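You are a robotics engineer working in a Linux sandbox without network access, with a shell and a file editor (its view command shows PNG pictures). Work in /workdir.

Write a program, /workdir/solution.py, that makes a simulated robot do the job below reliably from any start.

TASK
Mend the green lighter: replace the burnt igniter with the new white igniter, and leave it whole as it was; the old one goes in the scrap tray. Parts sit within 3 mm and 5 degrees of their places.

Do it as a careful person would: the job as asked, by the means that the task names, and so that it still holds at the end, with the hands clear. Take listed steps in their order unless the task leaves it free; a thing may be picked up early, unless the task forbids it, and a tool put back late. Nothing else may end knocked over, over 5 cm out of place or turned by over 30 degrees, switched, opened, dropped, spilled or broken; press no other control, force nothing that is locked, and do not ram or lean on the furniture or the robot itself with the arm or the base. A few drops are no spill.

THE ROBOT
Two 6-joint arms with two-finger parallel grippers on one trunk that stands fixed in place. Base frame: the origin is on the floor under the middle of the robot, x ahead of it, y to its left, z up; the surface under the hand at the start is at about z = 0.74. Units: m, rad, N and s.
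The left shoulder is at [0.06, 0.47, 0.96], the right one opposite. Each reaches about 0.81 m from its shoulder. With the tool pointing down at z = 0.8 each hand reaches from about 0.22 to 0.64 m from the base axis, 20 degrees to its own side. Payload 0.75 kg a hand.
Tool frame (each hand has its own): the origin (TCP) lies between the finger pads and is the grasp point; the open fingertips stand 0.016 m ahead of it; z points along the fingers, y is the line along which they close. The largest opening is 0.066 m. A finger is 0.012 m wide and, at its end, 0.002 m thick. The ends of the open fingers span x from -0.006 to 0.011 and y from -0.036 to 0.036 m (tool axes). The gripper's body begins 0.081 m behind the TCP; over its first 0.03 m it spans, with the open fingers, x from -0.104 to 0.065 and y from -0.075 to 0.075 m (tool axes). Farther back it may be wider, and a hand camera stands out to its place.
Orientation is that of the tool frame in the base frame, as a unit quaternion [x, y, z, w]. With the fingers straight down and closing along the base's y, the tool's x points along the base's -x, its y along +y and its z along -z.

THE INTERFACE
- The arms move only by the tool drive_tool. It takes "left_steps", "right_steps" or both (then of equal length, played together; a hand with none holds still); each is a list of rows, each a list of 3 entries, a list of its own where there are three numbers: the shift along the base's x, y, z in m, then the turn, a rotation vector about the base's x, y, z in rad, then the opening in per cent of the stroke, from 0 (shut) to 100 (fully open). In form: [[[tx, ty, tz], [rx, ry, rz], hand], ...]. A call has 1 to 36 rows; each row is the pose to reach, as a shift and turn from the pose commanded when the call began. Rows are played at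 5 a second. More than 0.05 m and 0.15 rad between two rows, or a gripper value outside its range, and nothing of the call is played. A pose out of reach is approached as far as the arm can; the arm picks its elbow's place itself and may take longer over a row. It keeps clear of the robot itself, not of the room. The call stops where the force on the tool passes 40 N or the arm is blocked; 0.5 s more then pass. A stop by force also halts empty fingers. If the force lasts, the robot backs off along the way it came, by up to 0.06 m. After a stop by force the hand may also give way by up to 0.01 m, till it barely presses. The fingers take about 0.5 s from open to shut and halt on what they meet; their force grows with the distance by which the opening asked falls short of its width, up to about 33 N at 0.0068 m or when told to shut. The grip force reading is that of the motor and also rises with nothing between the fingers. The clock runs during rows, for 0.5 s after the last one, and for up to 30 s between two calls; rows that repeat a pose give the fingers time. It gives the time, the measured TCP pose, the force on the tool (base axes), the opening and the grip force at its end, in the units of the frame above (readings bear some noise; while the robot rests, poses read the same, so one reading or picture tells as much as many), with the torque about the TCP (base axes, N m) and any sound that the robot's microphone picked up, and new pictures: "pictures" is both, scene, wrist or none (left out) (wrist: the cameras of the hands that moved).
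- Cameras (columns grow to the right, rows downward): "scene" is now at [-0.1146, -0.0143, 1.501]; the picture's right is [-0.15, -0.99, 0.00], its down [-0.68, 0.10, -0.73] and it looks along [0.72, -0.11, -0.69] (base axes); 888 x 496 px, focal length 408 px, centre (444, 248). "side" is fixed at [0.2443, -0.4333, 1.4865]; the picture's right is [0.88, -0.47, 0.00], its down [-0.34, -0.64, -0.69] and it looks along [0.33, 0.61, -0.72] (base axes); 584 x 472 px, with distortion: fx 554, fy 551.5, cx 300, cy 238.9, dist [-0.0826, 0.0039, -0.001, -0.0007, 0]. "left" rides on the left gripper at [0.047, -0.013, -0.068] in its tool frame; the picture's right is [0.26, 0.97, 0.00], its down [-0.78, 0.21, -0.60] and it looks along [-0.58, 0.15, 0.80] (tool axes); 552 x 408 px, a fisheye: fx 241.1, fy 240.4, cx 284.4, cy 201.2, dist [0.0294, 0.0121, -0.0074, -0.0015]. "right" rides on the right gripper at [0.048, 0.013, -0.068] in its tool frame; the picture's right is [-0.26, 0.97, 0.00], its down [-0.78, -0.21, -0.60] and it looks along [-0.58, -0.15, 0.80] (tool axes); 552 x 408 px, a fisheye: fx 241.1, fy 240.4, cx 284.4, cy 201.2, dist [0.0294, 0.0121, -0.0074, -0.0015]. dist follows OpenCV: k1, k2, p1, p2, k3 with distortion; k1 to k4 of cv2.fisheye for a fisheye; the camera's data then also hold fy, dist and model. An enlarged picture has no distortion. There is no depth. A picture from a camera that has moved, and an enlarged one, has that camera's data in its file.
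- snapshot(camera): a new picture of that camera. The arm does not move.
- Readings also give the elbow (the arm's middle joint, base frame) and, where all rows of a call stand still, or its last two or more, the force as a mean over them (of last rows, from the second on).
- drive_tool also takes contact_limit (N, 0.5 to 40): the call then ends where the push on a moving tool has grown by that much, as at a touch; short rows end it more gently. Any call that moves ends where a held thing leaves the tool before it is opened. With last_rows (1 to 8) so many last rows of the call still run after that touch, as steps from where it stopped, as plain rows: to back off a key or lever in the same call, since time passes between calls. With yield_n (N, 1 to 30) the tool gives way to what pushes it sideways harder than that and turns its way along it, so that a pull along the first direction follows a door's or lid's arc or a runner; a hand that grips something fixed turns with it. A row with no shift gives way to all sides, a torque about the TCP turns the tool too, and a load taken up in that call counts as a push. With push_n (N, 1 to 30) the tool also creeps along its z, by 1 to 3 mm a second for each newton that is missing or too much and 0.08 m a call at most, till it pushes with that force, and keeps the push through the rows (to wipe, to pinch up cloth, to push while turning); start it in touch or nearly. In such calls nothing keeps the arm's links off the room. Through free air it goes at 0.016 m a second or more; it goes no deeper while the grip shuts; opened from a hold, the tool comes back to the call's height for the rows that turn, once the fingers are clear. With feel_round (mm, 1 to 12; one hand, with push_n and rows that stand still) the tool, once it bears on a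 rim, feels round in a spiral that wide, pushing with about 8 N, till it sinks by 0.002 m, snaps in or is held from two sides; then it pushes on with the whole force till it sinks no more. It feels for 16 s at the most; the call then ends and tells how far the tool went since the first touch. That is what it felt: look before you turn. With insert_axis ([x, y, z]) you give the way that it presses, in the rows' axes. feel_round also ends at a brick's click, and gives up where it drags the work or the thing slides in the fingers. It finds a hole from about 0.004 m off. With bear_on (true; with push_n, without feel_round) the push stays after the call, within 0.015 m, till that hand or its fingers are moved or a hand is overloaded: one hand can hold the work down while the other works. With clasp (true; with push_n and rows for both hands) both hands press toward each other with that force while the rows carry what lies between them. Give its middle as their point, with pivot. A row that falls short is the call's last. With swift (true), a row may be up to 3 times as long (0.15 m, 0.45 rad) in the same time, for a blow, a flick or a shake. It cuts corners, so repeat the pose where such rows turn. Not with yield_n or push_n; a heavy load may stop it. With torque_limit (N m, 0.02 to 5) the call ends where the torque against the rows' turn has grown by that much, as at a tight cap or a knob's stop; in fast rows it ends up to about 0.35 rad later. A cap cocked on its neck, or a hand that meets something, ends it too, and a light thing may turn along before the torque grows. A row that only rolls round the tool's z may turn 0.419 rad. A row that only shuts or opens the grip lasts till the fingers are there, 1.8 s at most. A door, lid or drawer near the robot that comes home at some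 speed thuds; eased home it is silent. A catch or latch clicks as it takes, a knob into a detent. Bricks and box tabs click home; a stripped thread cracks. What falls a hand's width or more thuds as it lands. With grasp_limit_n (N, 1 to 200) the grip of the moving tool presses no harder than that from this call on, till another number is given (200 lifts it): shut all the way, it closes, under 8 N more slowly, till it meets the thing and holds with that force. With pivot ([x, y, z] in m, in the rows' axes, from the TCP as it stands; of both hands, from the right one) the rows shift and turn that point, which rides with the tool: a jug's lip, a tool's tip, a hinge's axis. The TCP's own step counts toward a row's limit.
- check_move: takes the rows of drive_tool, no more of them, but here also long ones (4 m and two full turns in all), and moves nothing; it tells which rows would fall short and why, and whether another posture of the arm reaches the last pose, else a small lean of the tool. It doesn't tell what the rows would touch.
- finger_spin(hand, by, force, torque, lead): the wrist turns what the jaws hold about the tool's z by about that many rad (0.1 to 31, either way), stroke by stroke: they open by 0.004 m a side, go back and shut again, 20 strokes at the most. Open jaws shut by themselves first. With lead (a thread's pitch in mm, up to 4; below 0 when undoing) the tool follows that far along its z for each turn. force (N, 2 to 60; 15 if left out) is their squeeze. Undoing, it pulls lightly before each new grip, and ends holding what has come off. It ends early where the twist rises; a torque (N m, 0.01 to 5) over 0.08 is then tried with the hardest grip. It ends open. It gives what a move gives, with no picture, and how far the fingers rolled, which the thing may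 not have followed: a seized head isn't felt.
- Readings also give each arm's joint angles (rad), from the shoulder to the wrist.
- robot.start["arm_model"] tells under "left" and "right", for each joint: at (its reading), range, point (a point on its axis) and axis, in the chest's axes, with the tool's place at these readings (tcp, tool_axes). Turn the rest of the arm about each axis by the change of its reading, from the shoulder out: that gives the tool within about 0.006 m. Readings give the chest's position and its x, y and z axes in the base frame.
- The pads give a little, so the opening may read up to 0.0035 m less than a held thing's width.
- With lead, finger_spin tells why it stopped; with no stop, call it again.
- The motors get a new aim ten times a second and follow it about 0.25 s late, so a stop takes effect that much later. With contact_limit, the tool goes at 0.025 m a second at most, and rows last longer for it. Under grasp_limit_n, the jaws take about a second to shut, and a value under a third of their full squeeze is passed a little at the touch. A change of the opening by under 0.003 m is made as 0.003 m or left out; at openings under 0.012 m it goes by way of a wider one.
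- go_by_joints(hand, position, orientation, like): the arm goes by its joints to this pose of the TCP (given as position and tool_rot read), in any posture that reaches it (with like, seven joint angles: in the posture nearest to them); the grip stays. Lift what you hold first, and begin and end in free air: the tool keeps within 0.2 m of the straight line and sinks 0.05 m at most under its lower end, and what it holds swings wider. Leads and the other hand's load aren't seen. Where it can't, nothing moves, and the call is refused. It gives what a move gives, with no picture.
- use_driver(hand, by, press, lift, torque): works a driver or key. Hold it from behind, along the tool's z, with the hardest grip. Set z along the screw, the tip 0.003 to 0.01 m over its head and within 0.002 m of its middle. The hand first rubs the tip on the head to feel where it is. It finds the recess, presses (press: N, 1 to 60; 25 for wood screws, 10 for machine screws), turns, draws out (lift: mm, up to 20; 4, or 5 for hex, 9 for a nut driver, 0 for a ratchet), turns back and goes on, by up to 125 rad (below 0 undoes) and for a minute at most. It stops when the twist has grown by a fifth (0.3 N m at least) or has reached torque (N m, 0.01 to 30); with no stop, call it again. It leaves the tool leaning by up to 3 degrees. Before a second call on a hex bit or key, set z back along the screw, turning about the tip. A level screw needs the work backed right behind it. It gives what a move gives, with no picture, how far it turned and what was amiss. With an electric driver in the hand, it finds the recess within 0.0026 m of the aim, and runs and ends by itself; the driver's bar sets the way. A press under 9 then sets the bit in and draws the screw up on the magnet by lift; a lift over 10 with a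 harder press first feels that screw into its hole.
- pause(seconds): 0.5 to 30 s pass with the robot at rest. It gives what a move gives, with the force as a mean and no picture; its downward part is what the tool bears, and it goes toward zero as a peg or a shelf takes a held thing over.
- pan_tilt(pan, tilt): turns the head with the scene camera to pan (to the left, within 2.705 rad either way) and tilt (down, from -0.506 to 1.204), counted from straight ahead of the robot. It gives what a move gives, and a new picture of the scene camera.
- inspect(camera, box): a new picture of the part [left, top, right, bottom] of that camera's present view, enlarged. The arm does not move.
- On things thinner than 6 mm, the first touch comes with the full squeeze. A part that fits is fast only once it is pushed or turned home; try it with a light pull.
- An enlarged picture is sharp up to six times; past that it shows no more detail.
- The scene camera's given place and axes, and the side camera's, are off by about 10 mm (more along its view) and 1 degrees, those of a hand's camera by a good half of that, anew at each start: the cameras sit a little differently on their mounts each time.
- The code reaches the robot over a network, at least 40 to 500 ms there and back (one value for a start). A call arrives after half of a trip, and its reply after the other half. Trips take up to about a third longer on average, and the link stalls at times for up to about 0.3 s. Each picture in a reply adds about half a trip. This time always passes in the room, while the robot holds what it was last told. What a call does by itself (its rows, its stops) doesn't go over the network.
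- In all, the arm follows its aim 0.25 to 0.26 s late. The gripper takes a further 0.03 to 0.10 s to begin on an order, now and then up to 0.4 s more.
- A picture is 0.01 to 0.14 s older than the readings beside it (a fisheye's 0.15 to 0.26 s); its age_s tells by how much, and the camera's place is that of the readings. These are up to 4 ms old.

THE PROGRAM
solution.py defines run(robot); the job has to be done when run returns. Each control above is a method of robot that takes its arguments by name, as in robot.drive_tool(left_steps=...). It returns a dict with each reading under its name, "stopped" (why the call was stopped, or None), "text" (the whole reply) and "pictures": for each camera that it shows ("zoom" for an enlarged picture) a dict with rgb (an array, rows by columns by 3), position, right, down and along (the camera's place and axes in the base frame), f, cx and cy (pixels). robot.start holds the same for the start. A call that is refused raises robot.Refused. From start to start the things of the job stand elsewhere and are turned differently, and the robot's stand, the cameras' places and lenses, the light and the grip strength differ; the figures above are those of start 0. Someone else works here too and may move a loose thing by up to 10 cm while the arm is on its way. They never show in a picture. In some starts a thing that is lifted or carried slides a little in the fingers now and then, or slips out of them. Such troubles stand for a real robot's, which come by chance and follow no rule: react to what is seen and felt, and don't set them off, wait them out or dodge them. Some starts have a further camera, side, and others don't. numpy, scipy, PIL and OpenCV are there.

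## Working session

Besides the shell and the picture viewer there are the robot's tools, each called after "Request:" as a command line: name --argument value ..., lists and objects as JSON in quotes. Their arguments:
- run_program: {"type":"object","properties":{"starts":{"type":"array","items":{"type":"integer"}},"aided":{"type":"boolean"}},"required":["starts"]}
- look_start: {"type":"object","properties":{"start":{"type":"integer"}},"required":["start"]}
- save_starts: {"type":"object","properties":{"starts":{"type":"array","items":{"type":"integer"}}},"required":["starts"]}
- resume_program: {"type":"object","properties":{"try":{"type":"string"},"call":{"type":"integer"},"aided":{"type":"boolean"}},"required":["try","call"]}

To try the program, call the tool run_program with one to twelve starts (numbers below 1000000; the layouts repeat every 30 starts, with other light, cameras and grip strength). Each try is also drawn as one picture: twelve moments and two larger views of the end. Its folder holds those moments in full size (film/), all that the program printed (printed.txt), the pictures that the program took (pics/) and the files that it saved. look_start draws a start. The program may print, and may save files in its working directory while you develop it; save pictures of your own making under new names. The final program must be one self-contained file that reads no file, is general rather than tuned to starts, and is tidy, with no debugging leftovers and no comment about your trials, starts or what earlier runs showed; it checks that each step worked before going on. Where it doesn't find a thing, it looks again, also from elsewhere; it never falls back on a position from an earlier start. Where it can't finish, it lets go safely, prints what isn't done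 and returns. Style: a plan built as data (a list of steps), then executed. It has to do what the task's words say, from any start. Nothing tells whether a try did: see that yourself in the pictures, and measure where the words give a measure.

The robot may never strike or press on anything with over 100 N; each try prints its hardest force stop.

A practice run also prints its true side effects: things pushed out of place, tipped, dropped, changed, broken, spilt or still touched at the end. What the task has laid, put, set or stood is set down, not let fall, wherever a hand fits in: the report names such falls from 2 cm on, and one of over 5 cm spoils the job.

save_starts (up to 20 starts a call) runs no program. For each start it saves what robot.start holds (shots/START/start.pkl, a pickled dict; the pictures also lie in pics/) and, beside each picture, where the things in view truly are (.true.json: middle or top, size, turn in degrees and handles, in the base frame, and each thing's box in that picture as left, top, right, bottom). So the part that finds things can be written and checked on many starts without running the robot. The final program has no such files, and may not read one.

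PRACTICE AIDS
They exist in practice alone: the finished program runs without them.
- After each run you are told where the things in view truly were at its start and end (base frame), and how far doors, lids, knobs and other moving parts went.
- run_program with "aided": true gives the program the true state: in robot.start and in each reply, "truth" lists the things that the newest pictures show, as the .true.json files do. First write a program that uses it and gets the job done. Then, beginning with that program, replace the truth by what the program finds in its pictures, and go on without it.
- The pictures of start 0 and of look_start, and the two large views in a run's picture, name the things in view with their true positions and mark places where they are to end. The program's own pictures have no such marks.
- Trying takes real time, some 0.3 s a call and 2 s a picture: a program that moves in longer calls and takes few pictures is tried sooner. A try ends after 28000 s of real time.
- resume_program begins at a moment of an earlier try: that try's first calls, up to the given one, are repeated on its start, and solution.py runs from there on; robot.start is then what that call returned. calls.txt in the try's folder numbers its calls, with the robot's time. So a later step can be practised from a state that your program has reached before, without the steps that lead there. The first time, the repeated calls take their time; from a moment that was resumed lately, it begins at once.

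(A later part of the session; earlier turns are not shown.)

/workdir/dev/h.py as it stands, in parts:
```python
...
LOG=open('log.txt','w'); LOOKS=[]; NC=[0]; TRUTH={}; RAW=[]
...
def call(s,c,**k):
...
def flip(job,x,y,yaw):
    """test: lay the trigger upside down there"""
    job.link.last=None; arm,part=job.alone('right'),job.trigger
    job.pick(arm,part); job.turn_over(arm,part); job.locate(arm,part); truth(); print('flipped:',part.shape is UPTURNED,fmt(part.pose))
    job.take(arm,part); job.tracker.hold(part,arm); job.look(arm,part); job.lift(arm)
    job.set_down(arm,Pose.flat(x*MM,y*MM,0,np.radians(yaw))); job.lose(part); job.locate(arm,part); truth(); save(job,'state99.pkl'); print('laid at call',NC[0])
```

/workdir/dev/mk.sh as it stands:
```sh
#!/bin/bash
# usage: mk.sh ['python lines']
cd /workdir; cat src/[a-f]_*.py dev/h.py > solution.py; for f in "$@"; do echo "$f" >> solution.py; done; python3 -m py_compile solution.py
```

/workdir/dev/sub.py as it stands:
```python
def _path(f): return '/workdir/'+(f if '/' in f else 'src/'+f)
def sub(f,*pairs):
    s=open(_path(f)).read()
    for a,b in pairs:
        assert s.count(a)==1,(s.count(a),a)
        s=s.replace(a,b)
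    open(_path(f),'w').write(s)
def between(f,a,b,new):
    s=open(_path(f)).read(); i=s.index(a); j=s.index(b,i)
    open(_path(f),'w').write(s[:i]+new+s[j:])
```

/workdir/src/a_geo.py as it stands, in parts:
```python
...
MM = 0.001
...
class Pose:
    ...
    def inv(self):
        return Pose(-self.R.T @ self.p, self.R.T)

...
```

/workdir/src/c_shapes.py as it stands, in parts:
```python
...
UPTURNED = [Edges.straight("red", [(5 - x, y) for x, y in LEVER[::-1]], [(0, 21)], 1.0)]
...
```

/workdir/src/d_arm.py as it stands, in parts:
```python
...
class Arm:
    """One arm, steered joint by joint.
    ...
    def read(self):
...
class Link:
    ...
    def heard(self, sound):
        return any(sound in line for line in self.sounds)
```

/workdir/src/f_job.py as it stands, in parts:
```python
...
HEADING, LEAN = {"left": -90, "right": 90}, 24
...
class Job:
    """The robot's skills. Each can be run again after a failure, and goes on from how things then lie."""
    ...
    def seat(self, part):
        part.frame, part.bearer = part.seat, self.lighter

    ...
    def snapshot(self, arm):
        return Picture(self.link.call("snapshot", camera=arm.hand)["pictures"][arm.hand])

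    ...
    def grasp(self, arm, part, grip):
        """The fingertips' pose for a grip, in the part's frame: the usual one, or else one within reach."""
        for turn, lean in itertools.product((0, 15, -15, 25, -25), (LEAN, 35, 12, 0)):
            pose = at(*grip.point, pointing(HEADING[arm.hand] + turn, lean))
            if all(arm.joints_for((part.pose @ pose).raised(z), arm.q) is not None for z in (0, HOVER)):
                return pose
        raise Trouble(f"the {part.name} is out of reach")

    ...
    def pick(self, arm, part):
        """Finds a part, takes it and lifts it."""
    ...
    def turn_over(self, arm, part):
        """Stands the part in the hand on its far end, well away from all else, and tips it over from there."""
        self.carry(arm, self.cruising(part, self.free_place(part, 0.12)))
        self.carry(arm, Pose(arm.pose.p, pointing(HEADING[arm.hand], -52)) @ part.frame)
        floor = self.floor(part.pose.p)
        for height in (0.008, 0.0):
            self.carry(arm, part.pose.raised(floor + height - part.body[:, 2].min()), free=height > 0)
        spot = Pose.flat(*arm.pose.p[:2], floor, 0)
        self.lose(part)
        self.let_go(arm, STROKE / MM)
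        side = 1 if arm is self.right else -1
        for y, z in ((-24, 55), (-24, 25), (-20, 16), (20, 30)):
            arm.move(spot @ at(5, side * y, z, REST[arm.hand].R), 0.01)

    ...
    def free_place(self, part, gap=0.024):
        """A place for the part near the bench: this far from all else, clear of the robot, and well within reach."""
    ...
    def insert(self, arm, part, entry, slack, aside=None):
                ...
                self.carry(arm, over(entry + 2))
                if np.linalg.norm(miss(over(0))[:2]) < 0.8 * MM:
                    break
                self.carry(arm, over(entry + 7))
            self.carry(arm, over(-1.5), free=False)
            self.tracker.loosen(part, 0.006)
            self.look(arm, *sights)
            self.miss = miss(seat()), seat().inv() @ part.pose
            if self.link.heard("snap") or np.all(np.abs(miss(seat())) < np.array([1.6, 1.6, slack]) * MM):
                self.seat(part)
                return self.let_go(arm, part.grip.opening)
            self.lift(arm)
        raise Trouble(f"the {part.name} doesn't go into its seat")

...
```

View /workdir/runs/089_start96/film.png

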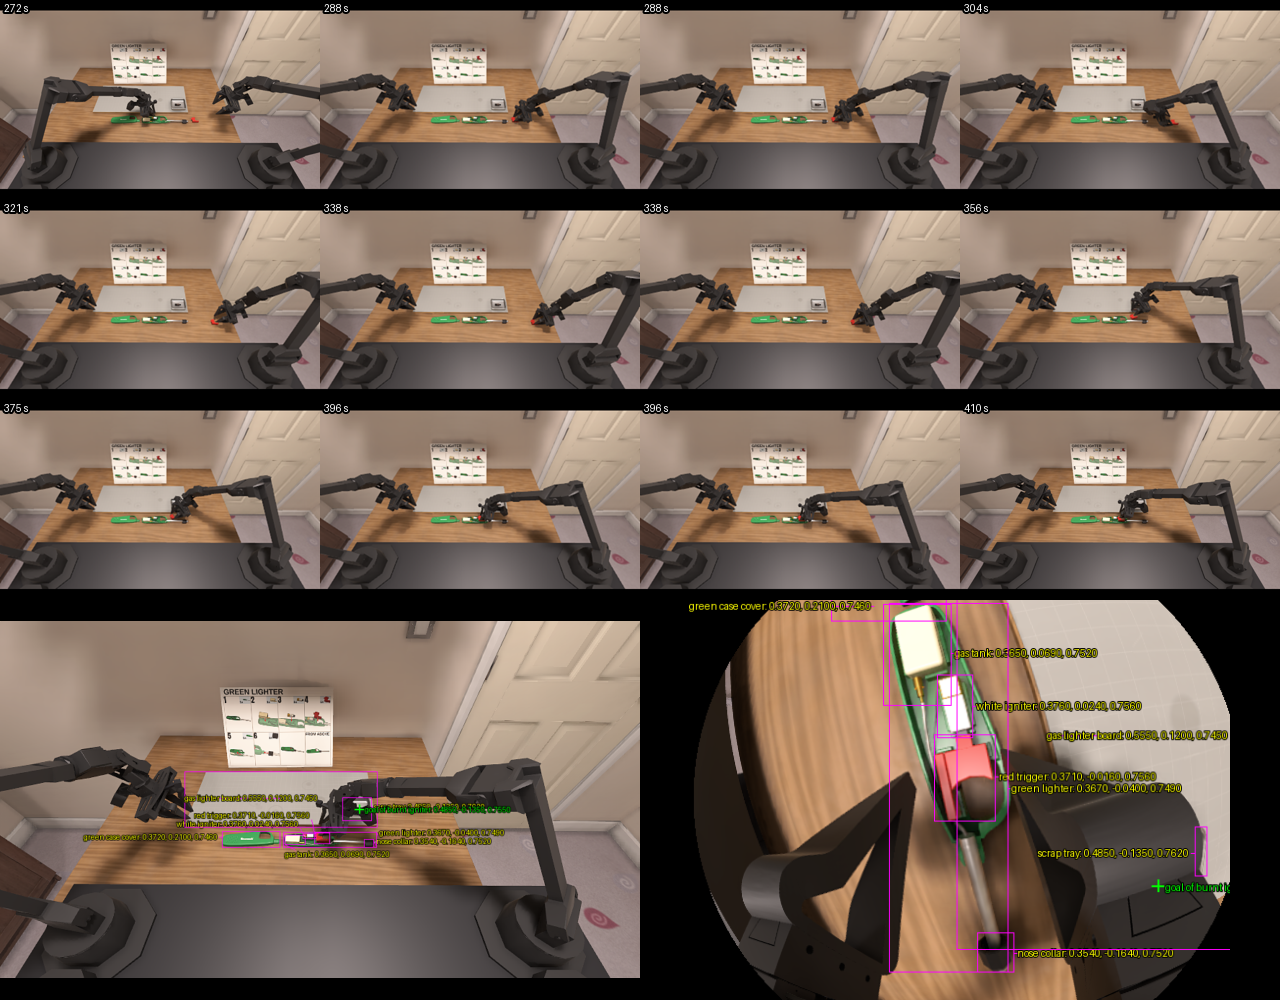

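```bash
cd /workdir; tail -32 runs/089_start96/log.txt | grep -v "board r" | cut -c1-230; python3 - <<'E'
exec(open('/workdir/dev/sub.py').read())
sub('f_job.py',('''        for turn, lean in itertools.product((0, 15, -15, 25, -25), (LEAN, 35, 12, 0)):
''','''        leans = (35, LEAN, 12, 0) if part.shape is UPTURNED else (LEAN, 35, 12, 0)
        for turn, lean in itertools.product((0, 15, -15, 25, -25), leans):
'''),('free_place(part, 0.12)','free_place(part, 0.11)'))
sub('dev/h.py',("    job.pick(arm,part); job.turn_over","    global LEAN; LEAN=35; job.pick(arm,part); LEAN=24; job.turn_over"))
E
bash dev/mk.sh "RESUME=('084_start96',8)" 'LAST=8' 'def PATCH(j): flip(j,400,-120,20)'
```

```text
  #315 t391 R n5 tip[370.4 -10.7 795.0] F[-6 -7 4] w29.7  e[-8 22 -8 54 -18 -58] miss [-1.0 -1.8 -0.8 -1.3 0.4 0.3] 
    seek lighter 0.83 [369.0 -38.1 740.0][0.0 0.0 -1.2]
    fit[47] #316 R lighter r4 ok 0.99 n115 chi1 d[-1.0 -1.9 -0.0 -0.1 0.1 -1.0] tipd[-0.0 0.4 0.1] [368.1 -39.5 740.0][-0.0 -0.0 -2.2]
  #317 t393 R n2 tip[371.3 -8.6 794.4] F[8 9 -4] w29.7  e[-14 -19 8 67 -19 -69] miss [-0.1 -0.2 -1.5 -0.3 -0.1 0.1] 
    fit[48] #318 R trigger(held) r4 ok 0.98 n114 chi0 d[0.1 -0.0 -0.2 0.5 -0.1 -0.0] tipd[0.0 0.0 0.0] [368.2 -39.8 777.5][0.2 -0.2 -2.1]
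    fit[49] #318 R lighter r4 ok 0.99 n121 chi0 d[0.1 0.1 -0.1 -0.0 0.0 0.1] tipd[-0.0 0.0 0.1] [368.2 -39.4 740.0][-0.0 -0.0 -2.1]
  #319 t394 R n2 tip[373.4 -8.4 774.8] F[-4 -4 2] w29.7  e[-11 22 -9 58 -13 -61] miss [2.0 -0.3 1.1 0.3 -0.2 -0.1] 
    fit[51] #320 R trigger(held) r4 ok 1.00 n116 chi0 d[-0.0 -0.1 0.0 -0.2 0.1 0.0] tipd[0.0 0.0 0.0] [370.2 -39.6 758.0][0.1 -0.1 -2.2]
    fit[52] #320 R lighter r4 ok 0.99 n117 chi0 d[0.2 0.2 -0.0 -0.0 0.0 0.0] tipd[-0.0 0.0 0.1] [368.4 -39.1 740.0][-0.0 -0.0 -2.1]
  #321 t396 R n2 tip[372.2 -9.0 764.9] F[-5 -7 3] w29.7  e[-7 22 -9 69 -20 -74] miss [0.9 -1.2 0.1 -0.3 0.1 -0.3] 
  #322 t397 R n2 tip[371.6 -6.4 767.8] F[0 -2 -5] w29.7  e[-9 -24 -1 65 -16 -70] miss [0.3 1.4 -2.0 -0.1 0.1 0.0] 
  #323 t398 R n2 tip[371.3 -8.7 764.4] F[1 3 3] w29.7  e[-11 19 -4 54 -8 -60] miss [-0.1 -0.9 -0.4 0.3 -0.0 -0.2] 
  #324 t399 R n2 tip[373.4 -6.6 771.4] F[1 -1 -6] w29.7  e[-9 -21 -3 69 -13 -72] miss [2.1 1.3 1.6 -0.1 -0.4 -0.1] 
  #325 t400 R n2 tip[372.1 -7.4 766.9] F[-1 0 2] w29.7  e[-12 21 4 63 -15 -67] miss [0.8 0.5 2.1 0.3 -0.1 -0.0] 
  #326 t402 R n2 tip[371.7 -9.0 769.4] F[6 8 -6] w29.7  e[-7 -18 0 60 -8 -64] miss [0.4 -1.1 -0.4 -0.0 -0.1 -0.2] 
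  #327 t403 R n2 tip[371.3 -8.3 766.2] F[-4 -6 2] w29.7  e[-7 24 -12 63 -14 -69] miss [0.0 -0.5 1.4 0.1 0.0 -0.1] 
  #328 t404 R n2 tip[372.3 -6.6 760.6] F[-5 -7 8] w29.7  e[-6 30 -10 60 -15 -73] miss [1.0 1.3 5.3 0.5 -0.0 -0.4] touch
    fit[54] #329 R trigger(held) r4 ok 0.99 n115 chi3 d[-0.5 -2.1 2.6 -6.4 0.6 -0.2] tipd[0.0 0.0 0.0] [368.5 -39.8 746.1][-5.9 0.5 -2.6]
    fit[55] #329 R lighter r4 ok 0.99 n112 chi0 d[0.3 0.8 -0.1 -0.0 0.0 -0.1] tipd[-0.0 0.0 0.1] [368.4 -38.2 740.0][-0.0 -0.0 -2.2]
   SEAT [0.4 0.5 3.4] [0.1 -1.5 6.2][-5.9 0.3 -0.5]
   TRUTH gas tank [365 69 752] y-93 t0 | white ign [376 23 756] y-92 t6 | red trigg [371 -16 756] y-92 t7 | green cas [372 210 746] y-90 t0 | nose coll [354 -164 752] y1 t90 | burnt ign [484 -133 761] y-89 t0 | scrap tra [485 -135
  #330 t407 R n5 tip[372.3 -6.8 760.4] F[1 0 0] w40.6  e[-7 30 -9 69 -16 -77]
  #331 t408 R n2 tip[372.3 -6.9 771.7] F[0 0 -6] w40.6  e[-8 -19 -8 61 -9 -66] miss [-0.0 -0.0 -0.7 -0.1 -0.1 -0.0] touch
  #332 t409 R n2 tip[372.5 -5.9 794.6] F[0 1 -5] w40.6  e[-12 -17 -6 58 -15 -60] miss [0.1 0.9 1.6 0.1 -0.0 0.2] 
    fit[57] #333 R lighter r4 ok 0.99 n166 chi0 d[-0.4 0.2 0.0 -0.0 0.0 0.1] tipd[-0.0 0.0 -0.0] [367.9 -38.0 740.0][-0.0 -0.0 -2.0]
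    fit[58] #333 R trigger r4 ok 0.74 n112 chi1 d[-1.2 0.7 0.2 -0.0 0.0 -1.7] tipd[0.1 -0.2 -0.2] [367.0 -37.7 740.1][0.0 0.0 -3.8]
   TRUTH gas tank [365 69 752] y-93 t0 | white ign [376 24 756] y-92 t5 | red trigg [371 -16 756] y-93 t7 | green cas [372 210 746] y-90 t0 | nose coll [354 -164 752] y1 t90 | burnt ign [484 -133 761] y-89 t0 | scrap tra [485 -135
   off [-1.0 0.4 0.1][0.0 0.0 -1.8]
```

```bash
cd /workdir; for d in runs/07[0-9]_* runs/08[2-4]_*; do [ -f $d/log.txt ] || continue; a=$(grep -B3 -m1 "=== 9" $d/log.txt | grep TRUTH | tail -1 | grep -o -E "(red trigg|white ign) \[[^|]*" | tr '\n' ' '); b=$(grep TRUTH $d/log.txt | tail -1 | grep -o -E "(red trigg|white ign) \[[^|]*" | tr '\n' ' '); s=$(sed -n '/=== 8/,/=== 9/p' $d/log.txt | grep SEAT | tr '\n' ' '); echo "${d#runs/} $a || $b || $s" | sed 's/white ign/W/g; s/red trigg/R/g; s/  */ /g'; done | cut -c1-250
```

```text
070_start38 W [373 23 755] y-93 t0 R [367 -15 753] y-93 t0 || W [577 210 766] y-91 t0 R [574 171 764] y-89 t0 || SEAT [1.3 1.3 5.6] [1.3 1.2 5.7][-0.4 -0.4 -0.3] SEAT [0.2 0.9 0.7] [0.2 0.8 0.8][-0.2 0.0 0.1] 
070_start40 W [379 17 755] y-92 t0 R [374 -21 753] y-93 t0 || W [578 210 766] y-90 t0 R [574 172 764] y-89 t0 || SEAT [0.6 1.0 1.8] [0.8 1.2 1.5][0.6 -0.4 0.1] 
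070_start41 W [369 14 755] y-93 t0 R [363 -24 753] y-93 t0 || W [578 208 766] y-90 t0 R [574 170 764] y-90 t0 || SEAT [-0.1 1.3 1.8] [0.1 1.0 2.1][-0.7 -0.2 0.4] 
070_start42 W [375 18 755] y-93 t0 R [371 -20 753] y-93 t0 || W [578 209 766] y-90 t0 R [575 171 764] y-90 t0 || SEAT [0.4 0.8 0.8] [0.3 0.8 0.9][-0.2 -0.3 -0.3] 
070_start43 W [374 22 755] y-93 t0 R [368 -16 753] y-93 t0 || W [578 210 766] y-90 t0 R [575 172 764] y-89 t0 || SEAT [0.0 1.0 1.0] [0.2 0.8 1.3][-0.7 0.1 0.4] 
070_start44 W [379 23 755] y-93 t0 R [374 -15 753] y-93 t0 || W [578 211 766] y-90 t0 R [574 172 764] y-89 t0 || SEAT [0.3 1.2 1.4] [0.5 1.1 1.4][-0.1 -0.3 0.0] 
071_start44 || W [384 23 755] y-94 t0 R [378 -15 753] y-93 t0 || 
072_start31 || W [377 14 755] y-95 t0 R [370 -25 753] y-94 t0 || 
073_start34 || W [378 15 755] y-96 t0 R [371 -23 753] y-96 t0 || 
074_start15 || W [382 13 755] y-92 t0 R [377 -25 753] y-92 t0 || 
075_start45 W [382 28 755] y-96 t0 R [374 -10 753] y-96 t0 || W [578 209 766] y-90 t0 R [574 170 764] y-90 t0 || SEAT [-0.1 1.1 1.3] [-0.0 1.0 1.4][-0.2 -0.5 -0.3] 
075_start46 W [377 23 755] y-93 t0 R [371 -15 753] y-93 t0 || W [575 208 766] y-90 t0 R [572 170 764] y-89 t0 || SEAT [-0.1 0.8 0.9] [-0.0 0.7 1.0][-0.3 -0.3 -0.0] 
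075_start47 || W [485 284 757] y-90 t0 R [373 -224 747] y-90 t0 || 
075_start48 W [379 13 755] y-94 t0 R [373 -24 753] y-94 t0 || W [379 13 755] y-94 t0 R [373 -24 753] y-94 t0 || SEAT [0.4 1.1 1.2] [0.6 1.1 1.1][0.1 -0.2 0.3] 
075_start49 W [371 20 755] y-92 t0 R [366 -18 753] y-92 t0 || W [578 210 766] y-90 t0 R [575 172 764] y-89 t0 || SEAT [0.6 0.8 0.8] [0.5 0.6 1.1][-0.7 -0.0 -0.2] 
075_start60 W [373 21 755] y-92 t0 R [368 -17 753] y-92 t0 || W [579 210 766] y-90 t0 R [575 172 764] y-89 t0 || SEAT [0.4 0.7 0.8] [0.3 0.4 1.1][-0.7 0.1 -0.1] 
076_start47 W [369 16 755] y-94 t0 R [363 -22 753] y-93 t0 || W [577 208 766] y-90 t0 R [574 170 764] y-90 t0 || SEAT [0.2 0.9 1.0] [0.2 0.7 1.3][-0.6 0.2 0.1] 
076_start48 W [383 16 755] y-93 t0 R [377 -22 753] y-93 t0 || W [579 210 766] y-90 t0 R [576 172 764] y-90 t0 || SEAT [0.4 1.1 1.2] [0.7 1.1 1.1][0.1 -0.5 0.1] 
076_start61 W [370 19 755] y-95 t0 R [364 -19 753] y-95 t0 || W [579 210 766] y-91 t0 R [575 172 764] y-90 t0 || SEAT [2.3 2.5 6.2] [2.5 2.6 6.1][0.2 -0.6 -0.1] SEAT [0.7 1.0 2.6] [0.7 0.9 2.7][-0.2 -0.2 -0.2] 
076_start62 W [373 20 755] y-91 t0 R [369 -18 753] y-91 t0 || W [579 210 766] y-90 t0 R [575 172 764] y-90 t0 || SEAT [0.3 0.9 1.5] [0.5 1.3 1.0][1.1 -0.4 0.3] 
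076_start63 W [370 17 755] y-90 t0 R [367 -21 753] y-90 t0 || W [579 210 766] y-90 t0 R [576 172 764] y-90 t0 || SEAT [0.0 0.8 1.0] [0.0 0.8 1.1][-0.1 -0.2 -0.2] 
076_start64 W [373 12 755] y-95 t0 R [366 -26 756] y-95 t6 || W [577 204 766] y-90 t0 R [573 166 764] y-89 t0 || SEAT [-0.0 0.5 2.8] [-0.1 -1.9 6.2][-7.2 0.1 -0.1] 
077_start65 W [368 20 755] y-92 t0 R [363 -18 753] y-92 t0 || W [578 210 766] y-90 t0 R [575 172 764] y-90 t0 || SEAT [-0.1 0.9 0.8] [0.0 0.8 0.9][-0.2 -0.3 -0.0] 
077_start66 W [375 19 755] y-92 t0 R [371 -19 753] y-92 t0 || W [580 211 766] y-90 t0 R [576 172 764] y-90 t0 || SEAT [0.4 1.1 1.8] [0.6 1.0 1.9][-0.3 -0.3 0.2] 
077_start67 W [369 17 755] y-92 t0 R [365 -21 753] y-92 t0 || W [580 207 766] y-90 t0 R [576 169 764] y-90 t0 || SEAT [0.5 0.9 1.4] [0.5 0.6 1.7][-0.7 -0.2 -0.2] 
077_start68 W [373 22 755] y-93 t0 R [367 -16 753] y-94 t0 || W [578 211 766] y-90 t0 R [575 173 764] y-90 t0 || SEAT [0.5 0.8 1.1] [0.4 0.5 1.4][-0.8 -0.0 -0.3] 
077_start69 W [371 17 755] y-95 t0 R [365 -21 753] y-95 t0 || W [578 207 766] y-90 t0 R [574 169 764] y-89 t0 || SEAT [0.5 1.3 1.7] [0.6 1.1 2.0][-0.7 -0.4 0.1] 
077_start70 W [374 12 755] y-95 t0 R [367 -25 753] y-96 t0 || W [580 208 766] y-91 t0 R [576 170 764] y-90 t0 || SEAT [0.3 1.0 1.0] [0.2 0.8 1.2][-0.6 -0.2 -0.4] 
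078_start66 || W [485 285 757] y-90 t0 R [364 -19 753] y-92 t0 || 
079_start62 || W [485 285 757] y-90 t0 R [362 -15 753] y-91 t0 || 
082_start71 W [365 15 755] y-94 t0 R [359 -23 753] y-94 t0 || W [579 209 766] y-90 t0 R [576 171 764] y-90 t0 || SEAT [0.3 0.7 0.8] [0.3 0.5 1.0][-0.5 -0.2 -0.1] 
082_start72 W [373 21 755] y-94 t0 R [367 -18 753] y-94 t0 || W [578 209 766] y-90 t0 R [575 170 764] y-90 t0 || SEAT [0.2 0.2 1.5] [0.1 0.2 1.6][-0.2 -0.2 -0.4] 
082_start73 W [372 21 755] y-94 t0 R [366 -18 753] y-95 t0 || W [578 210 766] y-90 t0 R [574 171 764] y-89 t0 || SEAT [-0.1 0.1 1.5] [-0.3 0.2 1.4][0.0 -0.1 -0.4] 
082_start74 W [375 26 755] y-94 t0 R [370 -12 753] y-94 t0 || W [579 209 766] y-90 t0 R [576 171 764] y-89 t0 || SEAT [0.3 0.8 1.3] [0.3 0.5 1.6][-0.9 -0.2 -0.2] 
082_start75 W [375 21 755] y-91 t0 R [371 -17 753] y-91 t0 || W [577 209 766] y-90 t0 R [574 171 764] y-90 t0 || SEAT [2.1 1.5 5.8] [2.4 1.6 5.7][0.2 -0.8 0.0] SEAT [0.4 0.9 0.9] [0.5 1.0 0.8][0.1 -0.6 -0.1] 
082_start76 W [374 23 755] y-101 t0 R [363 -14 753] y-101 t0 || W [578 211 766] y-90 t0 R [575 172 764] y-90 t0 || SEAT [0.0 1.1 1.6] [-0.0 1.1 1.6][-0.1 -0.1 -0.2] 
083_start77 W [375 31 755] y-93 t0 R [369 -7 753] y-93 t0 || W [578 209 766] y-90 t0 R [575 171 764] y-88 t0 || SEAT [0.5 0.8 1.1] [0.8 0.7 1.2][-0.2 -0.3 0.4] 
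083_start78 W [372 13 755] y-93 t0 R [366 -25 753] y-94 t0 || W [579 210 766] y-90 t0 R [576 171 764] y-90 t0 || SEAT [0.1 1.0 0.9] [0.3 0.9 1.0][-0.3 -0.4 0.1] 
083_start79 W [378 22 755] y-93 t0 R [372 -16 753] y-92 t0 || W [578 209 766] y-90 t0 R [575 170 764] y-90 t0 || SEAT [1.7 1.6 6.0] [1.9 1.7 5.8][0.3 -0.5 -0.1] SEAT [0.2 1.2 1.1] [0.5 0.9 1.3][-0.6 0.0 0.7] 
083_start90 W [373 22 755] y-91 t0 R [368 -16 753] y-91 t0 || W [579 210 766] y-90 t0 R [575 172 764] y-89 t0 || SEAT [0.1 0.9 0.9] [0.2 0.7 1.1][-0.5 -0.4 -0.1] 
083_start91 W [368 19 755] y-92 t0 R [363 -19 753] y-92 t0 || W [579 208 766] y-91 t0 R [575 170 764] y-91 t0 || SEAT [0.3 0.9 1.1] [0.4 0.8 1.2][-0.2 -0.4 -0.1] 
083_start92 W [378 19 755] y-93 t0 R [373 -20 753] y-93 t0 || W [579 210 766] y-90 t0 R [575 172 764] y-89 t0 || SEAT [0.4 1.0 1.6] [0.4 0.8 1.8][-0.6 -0.3 -0.3] 
084_start93 W [370 17 755] y-97 t0 R [362 -21 753] y-97 t0 || W [578 209 766] y-91 t0 R [574 170 764] y-91 t0 || SEAT [0.3 1.3 1.4] [0.6 1.0 1.7][-0.7 -0.5 0.4] 
084_start94 W [383 8 755] y-98 t0 R [375 -29 753] y-97 t0 || W [578 208 766] y-90 t0 R [575 170 764] y-90 t0 || SEAT [0.7 1.0 1.7] [0.9 0.7 2.0][-0.7 0.1 0.4] 
084_start95 W [370 17 755] y-94 t0 R [364 -21 753] y-94 t0 || W [577 210 766] y-90 t0 R [573 171 764] y-91 t0 || SEAT [0.5 0.6 1.1] [0.4 0.4 1.5][-0.8 0.2 -0.0] 
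084_start96 || W [376 22 755] y-92 t0 R [406 -165 753] y-55 t164 || 
084_start97 W [374 5 755] y-97 t0 R [366 -32 753] y-97 t0 || W [579 211 766] y-90 t0 R [575 173 764] y-90 t0 || SEAT [0.5 1.0 1.6] [0.4 0.6 2.1][-1.1 -0.0 -0.2] 
084_start98 W [373 21 755] y-96 t0 R [366 -17 753] y-96 t0 || W [578 208 766] y-90 t0 R [575 170 764] y-89 t0 || SEAT [0.7 0.8 0.8] [0.8 1.0 0.6][0.5 -0.3 0.0] 
```

```bash
cd /workdir; for st in 7 9; do echo "step $st"; for d in runs/07[05-7]_* runs/08[2-4]_*; do [ -f $d/log.txt ] || continue; sed -n "/=== $st /,/=== $((st+1)) /p" $d/log.txt | grep SEAT | sed 's/SEAT//; s/\] \[[^]]*\]/]/' | tr '\n' ' ' | sed 's/  */ /g'; echo -n "|"; done; echo; done | fold -w 240
```

```text
step 7
 [0.3 -0.7 -0.1][0.7 -0.4 -0.0] | [0.3 -0.3 0.3][0.3 -0.3 0.0] | [0.9 0.0 3.4][-0.0 -0.6 0.6] [0.2 -0.0 0.3][-0.4 -0.3 -0.0] | [-0.1 -0.2 -0.0][0.4 -0.2 -0.0] | [0.2 -0.1 1.0][-0.4 0.1 0.4] | [0.2 -0.4 0.1][0.9 -0.2 -0.3] | [0.3 0.0 0.9][-0
.9 0.1 0.4] | [2.1 -1.8 4.1][0.4 0.2 0.1] [0.1 -0.6 0.8][0.9 0.1 -0.0] || [0.3 -0.5 1.4][-2.4 -0.4 -0.4] | [-0.3 -0.4 0.2][0.7 0.1 -0.5] | [-0.4 -0.4 0.3][1.3 -0.1 -0.3] | [-0.4 -0.4 0.5][0.2 -0.5 -0.1] | [2.3 -1.1 3.4][1.1 -1.0 0.3] [0.4 -
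0.4 0.9][-1.5 -0.6 0.0] | [-0.3 -0.3 -0.2][0.7 -0.9 -0.6] | [-0.4 -0.4 -0.0][0.2 -0.2 -0.2] | [-0.2 -0.3 -0.1][0.5 -0.4 -0.3] | [0.3 -0.3 0.5][1.8 -0.6 -0.3] | [0.0 -0.1 0.2][0.2 -0.6 -0.1] | [-0.1 -0.2 0.9][-0.8 -0.4 0.1] | [0.0 -0.3 0.4][
0.1 0.1 -0.1] | [0.4 -0.2 2.1][-2.5 0.1 0.6] | [-0.4 -2.0 2.7][-0.3 -0.1 -0.5] [-0.1 0.1 0.9][-0.0 -0.6 0.0] | [0.1 -0.2 0.3][0.6 -0.7 -0.3] | [0.2 -0.3 0.1][0.5 -0.6 -0.3] | [-0.3 0.5 0.8][1.1 0.1 -0.4] | [0.1 -0.2 0.4][-0.6 -0.3 -0.1] | [
-0.4 0.0 0.2][0.7 -0.1 -0.6] | [2.2 -0.6 3.9][0.8 -0.6 -0.3] [0.0 0.1 0.7][-0.5 -0.4 -0.3] | [-0.1 -0.4 0.2][0.1 -0.3 -0.4] | [0.3 -0.6 0.3][0.3 -0.9 0.0] | [-0.3 -0.2 0.2][1.0 0.0 0.0] | [2.6 -0.7 3.9][-0.1 -1.1 0.1] [0.3 -0.3 0.3][0.0 -0.
6 0.6] | [0.2 0.0 1.1][-0.9 -0.6 -0.0] | [-0.3 -0.0 -0.5][1.0 -0.2 -0.4] | [0.1 -0.3 0.4][0.2 -0.7 0.1] | [0.1 0.0 0.3][-0.6 -0.2 0.1] | [0.1 -0.2 0.5][0.9 -0.7 -0.0] | [0.3 -0.4 0.1][0.1 -0.7 -0.0] | [-0.1 -0.0 -0.0][0.0 -0.4 -0.4] | [0.2 
0.0 0.1][0.7 -0.7 -0.4] | [-0.1 -0.3 0.1][1.0 -0.5 -0.3] |
step 9
 [0.7 0.3 0.8][0.1 -0.1 0.0] | [1.1 -3.2 6.3][1.3 -0.6 -0.2] [-0.2 -0.1 1.3][0.1 0.2 0.1] | [0.2 -1.5 1.3][0.2 -0.2 0.1] | [0.6 -0.4 1.5][0.0 -0.0 0.3] | [0.6 -1.2 1.1][-0.2 -0.2 -0.1] | [-1.1 1.5 0.8][0.0 0.4 0.4] | [-0.0 -0.4 1.1][-0.2 -0
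.2 0.2] | [1.4 -0.3 1.2][-0.2 -0.4 0.4] ||| [0.4 -0.4 1.3][0.0 -0.2 0.1] | [-0.1 0.0 0.9][0.1 -0.2 -0.3] | [-0.1 -0.7 0.5][0.3 0.1 0.1] | [1.1 -1.2 1.5][0.1 -0.3 0.2] | [0.2 -0.2 1.5][-0.1 -0.3 0.1] | [0.2 0.5 1.2][-0.0 0.0 0.1] | [-0.6 -0.
5 1.2][-0.1 0.1 -0.4] | [0.5 -0.7 2.2][-0.7 0.0 0.1] | [0.8 -0.1 0.9][0.1 0.0 0.2] | [1.0 -0.7 0.8][0.0 -0.0 -0.1] | [1.0 -0.6 0.8][-0.2 -0.3 0.4] | [-0.8 0.0 0.6][0.2 0.0 0.1] | [0.6 -0.2 3.6][0.4 -0.3 -0.1] [0.6 -0.3 3.0][-0.3 0.3 -0.3] [
0.3 -1.4 4.6][2.3 0.2 0.2] [0.1 -0.1 1.3][-0.0 0.1 -0.1] | [0.4 -0.6 1.3][0.0 -0.1 -0.0] | [0.4 0.0 1.8][-0.0 -0.1 0.3] | [1.4 -1.0 1.6][-0.1 -0.5 -0.0] | [1.2 -0.4 1.9][-0.0 -0.5 -0.2] | [0.1 -0.8 1.2][-0.1 0.2 0.0] | [1.1 -0.1 1.1][0.1 -0
.3 0.3] | [-0.7 0.1 0.8][0.1 0.2 -0.2] | [0.3 -0.1 0.5][0.2 0.1 -0.1] | [0.1 -0.8 1.3][-0.2 -0.2 0.2] | [0.2 -0.8 1.3][0.0 0.1 0.1] | [0.8 -0.7 1.4][-0.1 0.1 -0.0] | [1.0 -0.5 1.2][0.1 -0.2 0.5] | [0.2 -0.5 0.9][0.1 -0.1 -0.1] | [-0.6 0.6 0
.9][0.2 0.1 0.2] | [0.5 1.1 1.3][0.0 0.0 0.2] | [0.7 0.1 1.1][0.1 0.0 -0.0] || [-1.0 -0.7 1.8][-0.2 0.2 -0.2] | [0.6 0.0 0.5][0.1 -0.0 0.2] |
```

Request:
resume_program --try "084_start96" --call 220 --aided true

```text
start 96: the program ran to its end; ended at 431 s after 127 calls; force stops 0; side effects: gl shell was pushed out of place; picture: runs/090_start96/film.png
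truly, at the start (base frame, m): white igniter middle [0.485, 0.285, 0.757], turned -90.0 degrees; red trigger middle [0.574, 0.172, 0.764], turned -90.0 degrees; green case cover middle [0.572, 0.202, 0.771], turned -90.0 degrees; nose collar middle [0.565, 0.116, 0.764], turned 88.0 degrees; scrap tray top [0.485, -0.135, 0.755], turned -90.0 degrees; scrap tray middle [0.485, -0.135, 0.762], turned -90.0 degrees; gas lighter board middle [0.555, 0.12, 0.745], turned -90.0 degrees; green lighter middle [0.572, 0.146, 0.76], turned -90.0 degrees
truly, at the end (base frame, m): gas tank middle [0.365, 0.066, 0.752], turned -93.0 degrees; white igniter middle [0.376, 0.021, 0.755], turned -92.0 degrees; red trigger middle [0.371, -0.018, 0.753], turned -92.0 degrees; green case cover middle [0.372, 0.21, 0.746], turned -90.0 degrees; nose collar middle [0.354, -0.164, 0.752], turned 1.0 degrees; burnt igniter middle [0.484, -0.133, 0.761], turned -89.0 degrees; scrap tray top [0.485, -0.135, 0.755], turned -90.0 degrees; green lighter middle [0.367, -0.043, 0.749], turned -92.0 degrees; scrap tray middle [0.485, -0.135, 0.762], turned -90.0 degrees; gas lighter board middle [0.555, 0.12, 0.745], turned -90.0 degrees
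flipped: False [352.4 -385.8 734.4][3.6 -1.9 -9.9]
laid at call 286
TROUBLE 8 call 314 a move was stopped: stopped in row 5 (right hand): the held thing left the tool; the commanded pose is now the measured one
8@286 9@347 cpu 8
```

```bash
cd /workdir; grep -v "board r" runs/090_start96/log.txt | sed -n 16,36p | cut -c1-200; grep -n -E "TRUTH|!!!" runs/090_start96/log.txt | grep -o -E "^[0-9]+|!!!.*|red trigg[^|]*" | paste -s -d' ' | cut -c1-900; python3 - <<'E'
exec(open('/workdir/dev/sub.py').read())
sub('f_job.py',('''            if self.link.heard("snap") or np.all(np.abs(miss(seat())) < np.array([1.6, 1.6, slack]) * MM):
''','''            level = (seat().inv() @ part.pose).angle < np.radians(4)
            if self.link.heard("snap") or level and np.all(np.abs(miss(seat())) < np.array([1.6, 1.6, slack]) * MM):
'''))
E
cat >> dev/h.py <<'E'
_turn=Job.turn_over
def turn_over(s,arm,part):
    orig=Arm.play
    def p(a,*x,**k):
        orig(a,*x,**k)
        if FILM: s.snapshot(arm); s.link.call('snapshot',camera='scene'); t=TRUTH['red trigger']; print(' T',np.round(np.array(t['centre'])*1e3).astype(int),'y%.0f t%.0f'%(t['yaw'],t['tilt']),file=LOG,end='')
    Arm.play=p
    try: _turn(s,arm,part)
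    finally: Arm.play=orig
Job.turn_over=turn_over; FILM=False
E
bash dev/mk.sh "RESUME=('084_start96',8)" 'LAST=7;FILM=True' 'def PATCH(j):
    global LEAN; j.link.last=None; arm,part=j.alone("right"),j.trigger; LEAN=35; j.pick(arm,part); LEAN=24; j.turn_over(arm,part); j.locate(arm,part); truth()'
```

```text
  #234 t290 R n2 tip[373.1 -225.1 754.9] F[-1 0 -5] w29.7  e[-10 12 -19 35 18 -55] miss [0.7 -0.3 -0.2 -0.1 0.0 0.0] touch
  #235 t291 R n2 tip[372.9 -226.0 762.4] F[6 2 -7] w29.7  e[-9 14 -11 33 25 -54] miss [0.5 -1.2 -0.6 -0.4 -0.2 -0.1] touch
  #236 t292 R n3 tip[371.9 -225.0 797.9] F[7 4 -6] w29.7  e[-10 17 -15 25 23 -47] miss [-0.6 -0.2 0.4 -0.1 -0.2 -0.1] 
  #237 t294 R n5 tip[370.3 -313.6 799.1] F[7 1 -6] w29.7  e[-14 16 -3 25 9 -50] miss [0.7 1.7 2.3 0.5 0.0 0.4] 
  #238 t298 R n16 tip[362.3 -320.5 792.6] F[-5 -7 3] w29.7  e[-5 23 -17 14 -16 8] miss [-8.0 -6.9 -6.5 -2.2 4.4 0.6] 
  #239 t300 R n3 tip[361.9 -320.7 767.0] F[-5 -6 4] w29.7  e[-6 18 -13 16 -26 5] miss [-0.4 -0.2 0.0 -0.5 0.0 -0.2] 
  #240 t301 R n2 tip[361.1 -321.0 759.6] F[-4 -3 3] w29.7  e[-7 25 -21 16 -20 5] miss [-0.8 -0.3 0.6 0.1 -0.0 0.1] touch
  #241 t303 R n5 tip[361.1 -321.0 759.5] F[2 2 0] w65.7  e[-8 24 -21 16 -20 3]
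  #242 t304 R n2 tip[360.5 -321.5 770.8] F[6 6 -6] w65.7  e[-7 -10 -13 16 -8 -1] miss [-0.5 -0.5 -0.7 0.4 -0.1 0.2] touch
  #243 t306 R n2 tip[361.9 -320.2 793.3] F[0 1 -5] w65.7  e[-8 -14 -13 16 -17 3] miss [0.8 0.8 0.3 0.3 -0.1 0.2] 
  #244 t309 R n14 tip[371.9 -347.1 800.9] F[2 0 2] w9.5  e[-15 45 -4 38 2 -55] miss [5.8 -2.1 5.9 -0.9 -1.1 -2.3] 
  #245 t310 R n3 tip[364.7 -344.9 765.9] F[2 0 4] w9.5  e[-13 49 -10 32 -4 -53] miss [-1.4 0.1 0.9 0.3 0.2 -0.2] 
  #246 t312 R n2 tip[365.1 -341.4 755.1] F[-6 -1 5] w9.5  e[-11 49 -25 36 4 -61] miss [-1.0 -0.4 -0.9 -0.3 0.1 -0.3] 
  #247 t313 R n3 tip[367.5 -301.8 770.4] F[-2 0 -6] w9.5  e[-9 15 -22 32 7 -51] miss [1.4 -0.8 0.4 -0.1 -0.4 0.0] 
  #248 t315 R n6 tip[340.9 -361.6 848.7] F[6 2 -4] w66.0  e[-15 16 2 21 -5 -48] miss [2.9 2.8 3.7 0.7 -0.2 0.0] 
    seek trigger 0.85 [352.0 -386.8 734.0][0.0 0.0 -9.8]
    fit[11] #249 R trigger r4 ok 0.99 n151 chi1 d[0.6 1.3 0.4 3.5 -2.2 -0.1] tipd[-0.1 -0.3 -0.1] [352.4 -385.8 734.4][3.6 -1.9 -9.9]
   TRUTH gas tank [365 68 752] y-93 t0 | white ign [376 23 755] y-92 t0 | red trigg [356 -365 747] y-100 t0 | green cas [372 210 746] y-90 t0 | nose coll [354 -164 752] y1 t90 | burnt ign [484 -133 76
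  #250 t320 R n3 tip[357.4 -358.7 801.0] F[1 0 5] w40.9  e[-17 50 0 52 -4 -74] miss [-2.1 -2.0 -2.0 -0.8 0.5 0.2] 
    fit[12] #251 R trigger r4 ok 0.97 n148 chi1 d[1.1 0.4 -0.2 1.8 -3.0 -0.6] tipd[-0.3 -0.1 -0.1] [353.2 -385.4 734.1][5.6 -4.7 -10.4]
  #252 t321 R n2 tip[358.6 -358.5 780.1] F[2 0 4] w40.9  e[-19 58 -8 54 7 -81] miss [-0.9 -1.5 0.2 -0.5 -0.1 -0.4] 
39 red trigg [356 -365 747] y-100 t0  87 red trigg [393 -98 747] y-71 t0  126 red trigg [371 -23 755] y-119 t13  127 !!! TROUBLE a move was stopped: stopped in row 5 (right hand): the held thing left the tool; the commanded pose is now the measured one 174 red trigg [370 -18 754] y-92 t1  180 red trigg [371 -18 753] y-92 t0 
```

Request:
resume_program --try "084_start96" --call 220 --aided true

```text
start 96: the program ran to its end; ended at 323 s after 51 calls; force stops 0; side effects: gl shell was pushed out of place; picture: runs/091_start96/film.png
truly, at the start (base frame, m): white igniter middle [0.485, 0.285, 0.757], turned -90.0 degrees; red trigger middle [0.574, 0.172, 0.764], turned -90.0 degrees; green case cover middle [0.572, 0.202, 0.771], turned -90.0 degrees; nose collar middle [0.565, 0.116, 0.764], turned 88.0 degrees; scrap tray top [0.485, -0.135, 0.755], turned -90.0 degrees; scrap tray middle [0.485, -0.135, 0.762], turned -90.0 degrees; gas lighter board middle [0.555, 0.12, 0.745], turned -90.0 degrees; green lighter middle [0.572, 0.146, 0.76], turned -90.0 degrees
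truly, at the end (base frame, m): gas tank middle [0.365, 0.068, 0.752], turned -93.0 degrees; white igniter middle [0.376, 0.023, 0.755], turned -92.0 degrees; red trigger middle [0.356, -0.357, 0.747], turned -88.0 degrees; green case cover middle [0.372, 0.21, 0.746], turned -90.0 degrees; nose collar middle [0.354, -0.164, 0.752], turned 1.0 degrees; burnt igniter middle [0.484, -0.133, 0.761], turned -89.0 degrees; scrap tray top [0.485, -0.135, 0.755], turned -90.0 degrees; scrap tray middle [0.485, -0.135, 0.762], turned -90.0 degrees; gas lighter board middle [0.555, 0.12, 0.745], turned -90.0 degrees; green lighter middle [0.367, -0.041, 0.749], turned -92.0 degrees
8@271 cpu 0
```

```bash
cd /workdir; grep " T \[" runs/091_start96/log.txt | sed 's/F\[.*\] w/ w/; s/ e\[[^]]*\]//' | cut -c1-200; python3 - <<'E'
import cv2,numpy as np,glob
fs=sorted(glob.glob('/workdir/runs/091_start96/pics/*right.png'))[-12:]
ims=[cv2.imread(f)[60:330,120:480] for f in fs]
for im,f in zip(ims,fs): cv2.putText(im,f.split('/')[-1],(5,15),0,0.5,(0,255,255),1)
cv2.imwrite('/tmp/m.png',np.vstack([np.hstack(ims[i:i+4]) for i in range(0,len(ims),4)]))
E
```

```text
  #237 t294 R n5 tip[372.5 -313.1 800.6]  w29.7  T [371 -321 797] y-90 t1 miss [2.8 2.1 3.1 0.4 -0.2 0.1] 
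  #240 t299 R n16 tip[364.6 -320.0 794.6]  w29.7  T [363 -330 801] y-1 t90 miss [-7.8 -6.9 -6.0 -2.2 4.7 0.7] 
  #243 t301 R n3 tip[364.1 -320.6 767.0]  w29.7  T [363 -330 773] y4 t90 miss [-0.6 -0.6 0.1 -0.5 0.1 -0.2] 
  #246 t302 R n2 tip[363.3 -320.7 759.4]  w29.7  T [362 -331 766] y4 t90 miss [-0.8 -0.2 0.5 0.0 -0.1 0.0] touch
  #249 t306 R n5 tip[363.3 -320.6 759.2]  w65.7  T [356 -357 747] y-88 t0
  #252 t308 R n2 tip[363.4 -320.7 770.8]  w65.7  T [356 -357 747] y-88 t0 miss [0.1 -0.1 -0.4 0.3 -0.3 0.1] touch
  #255 t310 R n2 tip[363.7 -320.3 792.1]  w65.7  T [356 -357 747] y-88 t0 miss [0.4 0.3 -0.9 0.3 -0.3 0.0] 
  #258 t314 R n14 tip[374.3 -346.7 801.5]  w9.3  T [356 -357 747] y-88 t0 miss [6.0 -2.0 6.5 -1.1 -1.2 -2.2] 
  #261 t316 R n3 tip[367.3 -345.1 765.3]  w9.3  T [356 -357 747] y-88 t0 miss [-1.0 -0.3 0.3 0.4 0.0 -0.5] 
  #264 t318 R n2 tip[367.9 -340.9 755.5]  w9.3  T [356 -357 747] y-88 t0 miss [-0.4 -0.2 -0.5 -0.1 0.1 0.4] 
  #267 t320 R n3 tip[370.1 -301.8 770.6]  w9.3  T [356 -357 747] y-88 t0 miss [1.8 -1.1 0.6 -0.1 -0.1 -0.2] 
```

View /tmp/m.png

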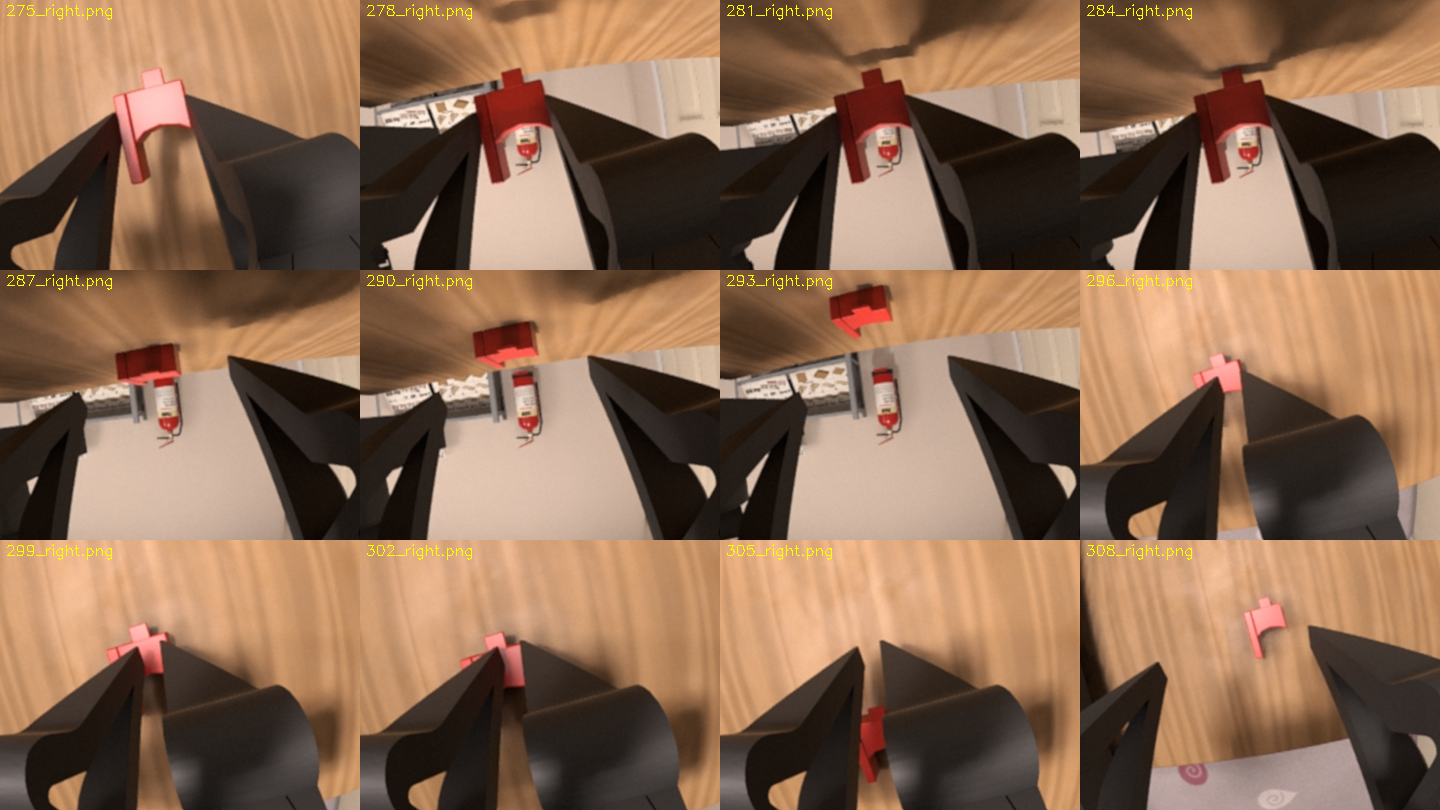

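```bash
cd /workdir; python3 - <<'E'
import cv2,numpy as np,glob
def c(f,x,y,r=55): 
    im=cv2.imread(f)[y-r:y+r,x-r:x+r]; im=cv2.resize(im,(440,440),interpolation=cv2.INTER_CUBIC); return np.uint8(255*(im/255.)**0.7)
P='/workdir/runs/091_start96/pics/%d_right.png'
ims=[c(P%287,268,155),c(P%290,265,135),c(P%293,262,98),c(P%284,275,180,70),c(P%275,275,185,70),c('/workdir/runs/084_start96/pics/278_right.png',325,112,45)]
cv2.imwrite('/tmp/m.png',np.vstack([np.hstack(ims[i:i+3]) for i in range(0,len(ims),3)]))
E
```

```text
(no output)
```

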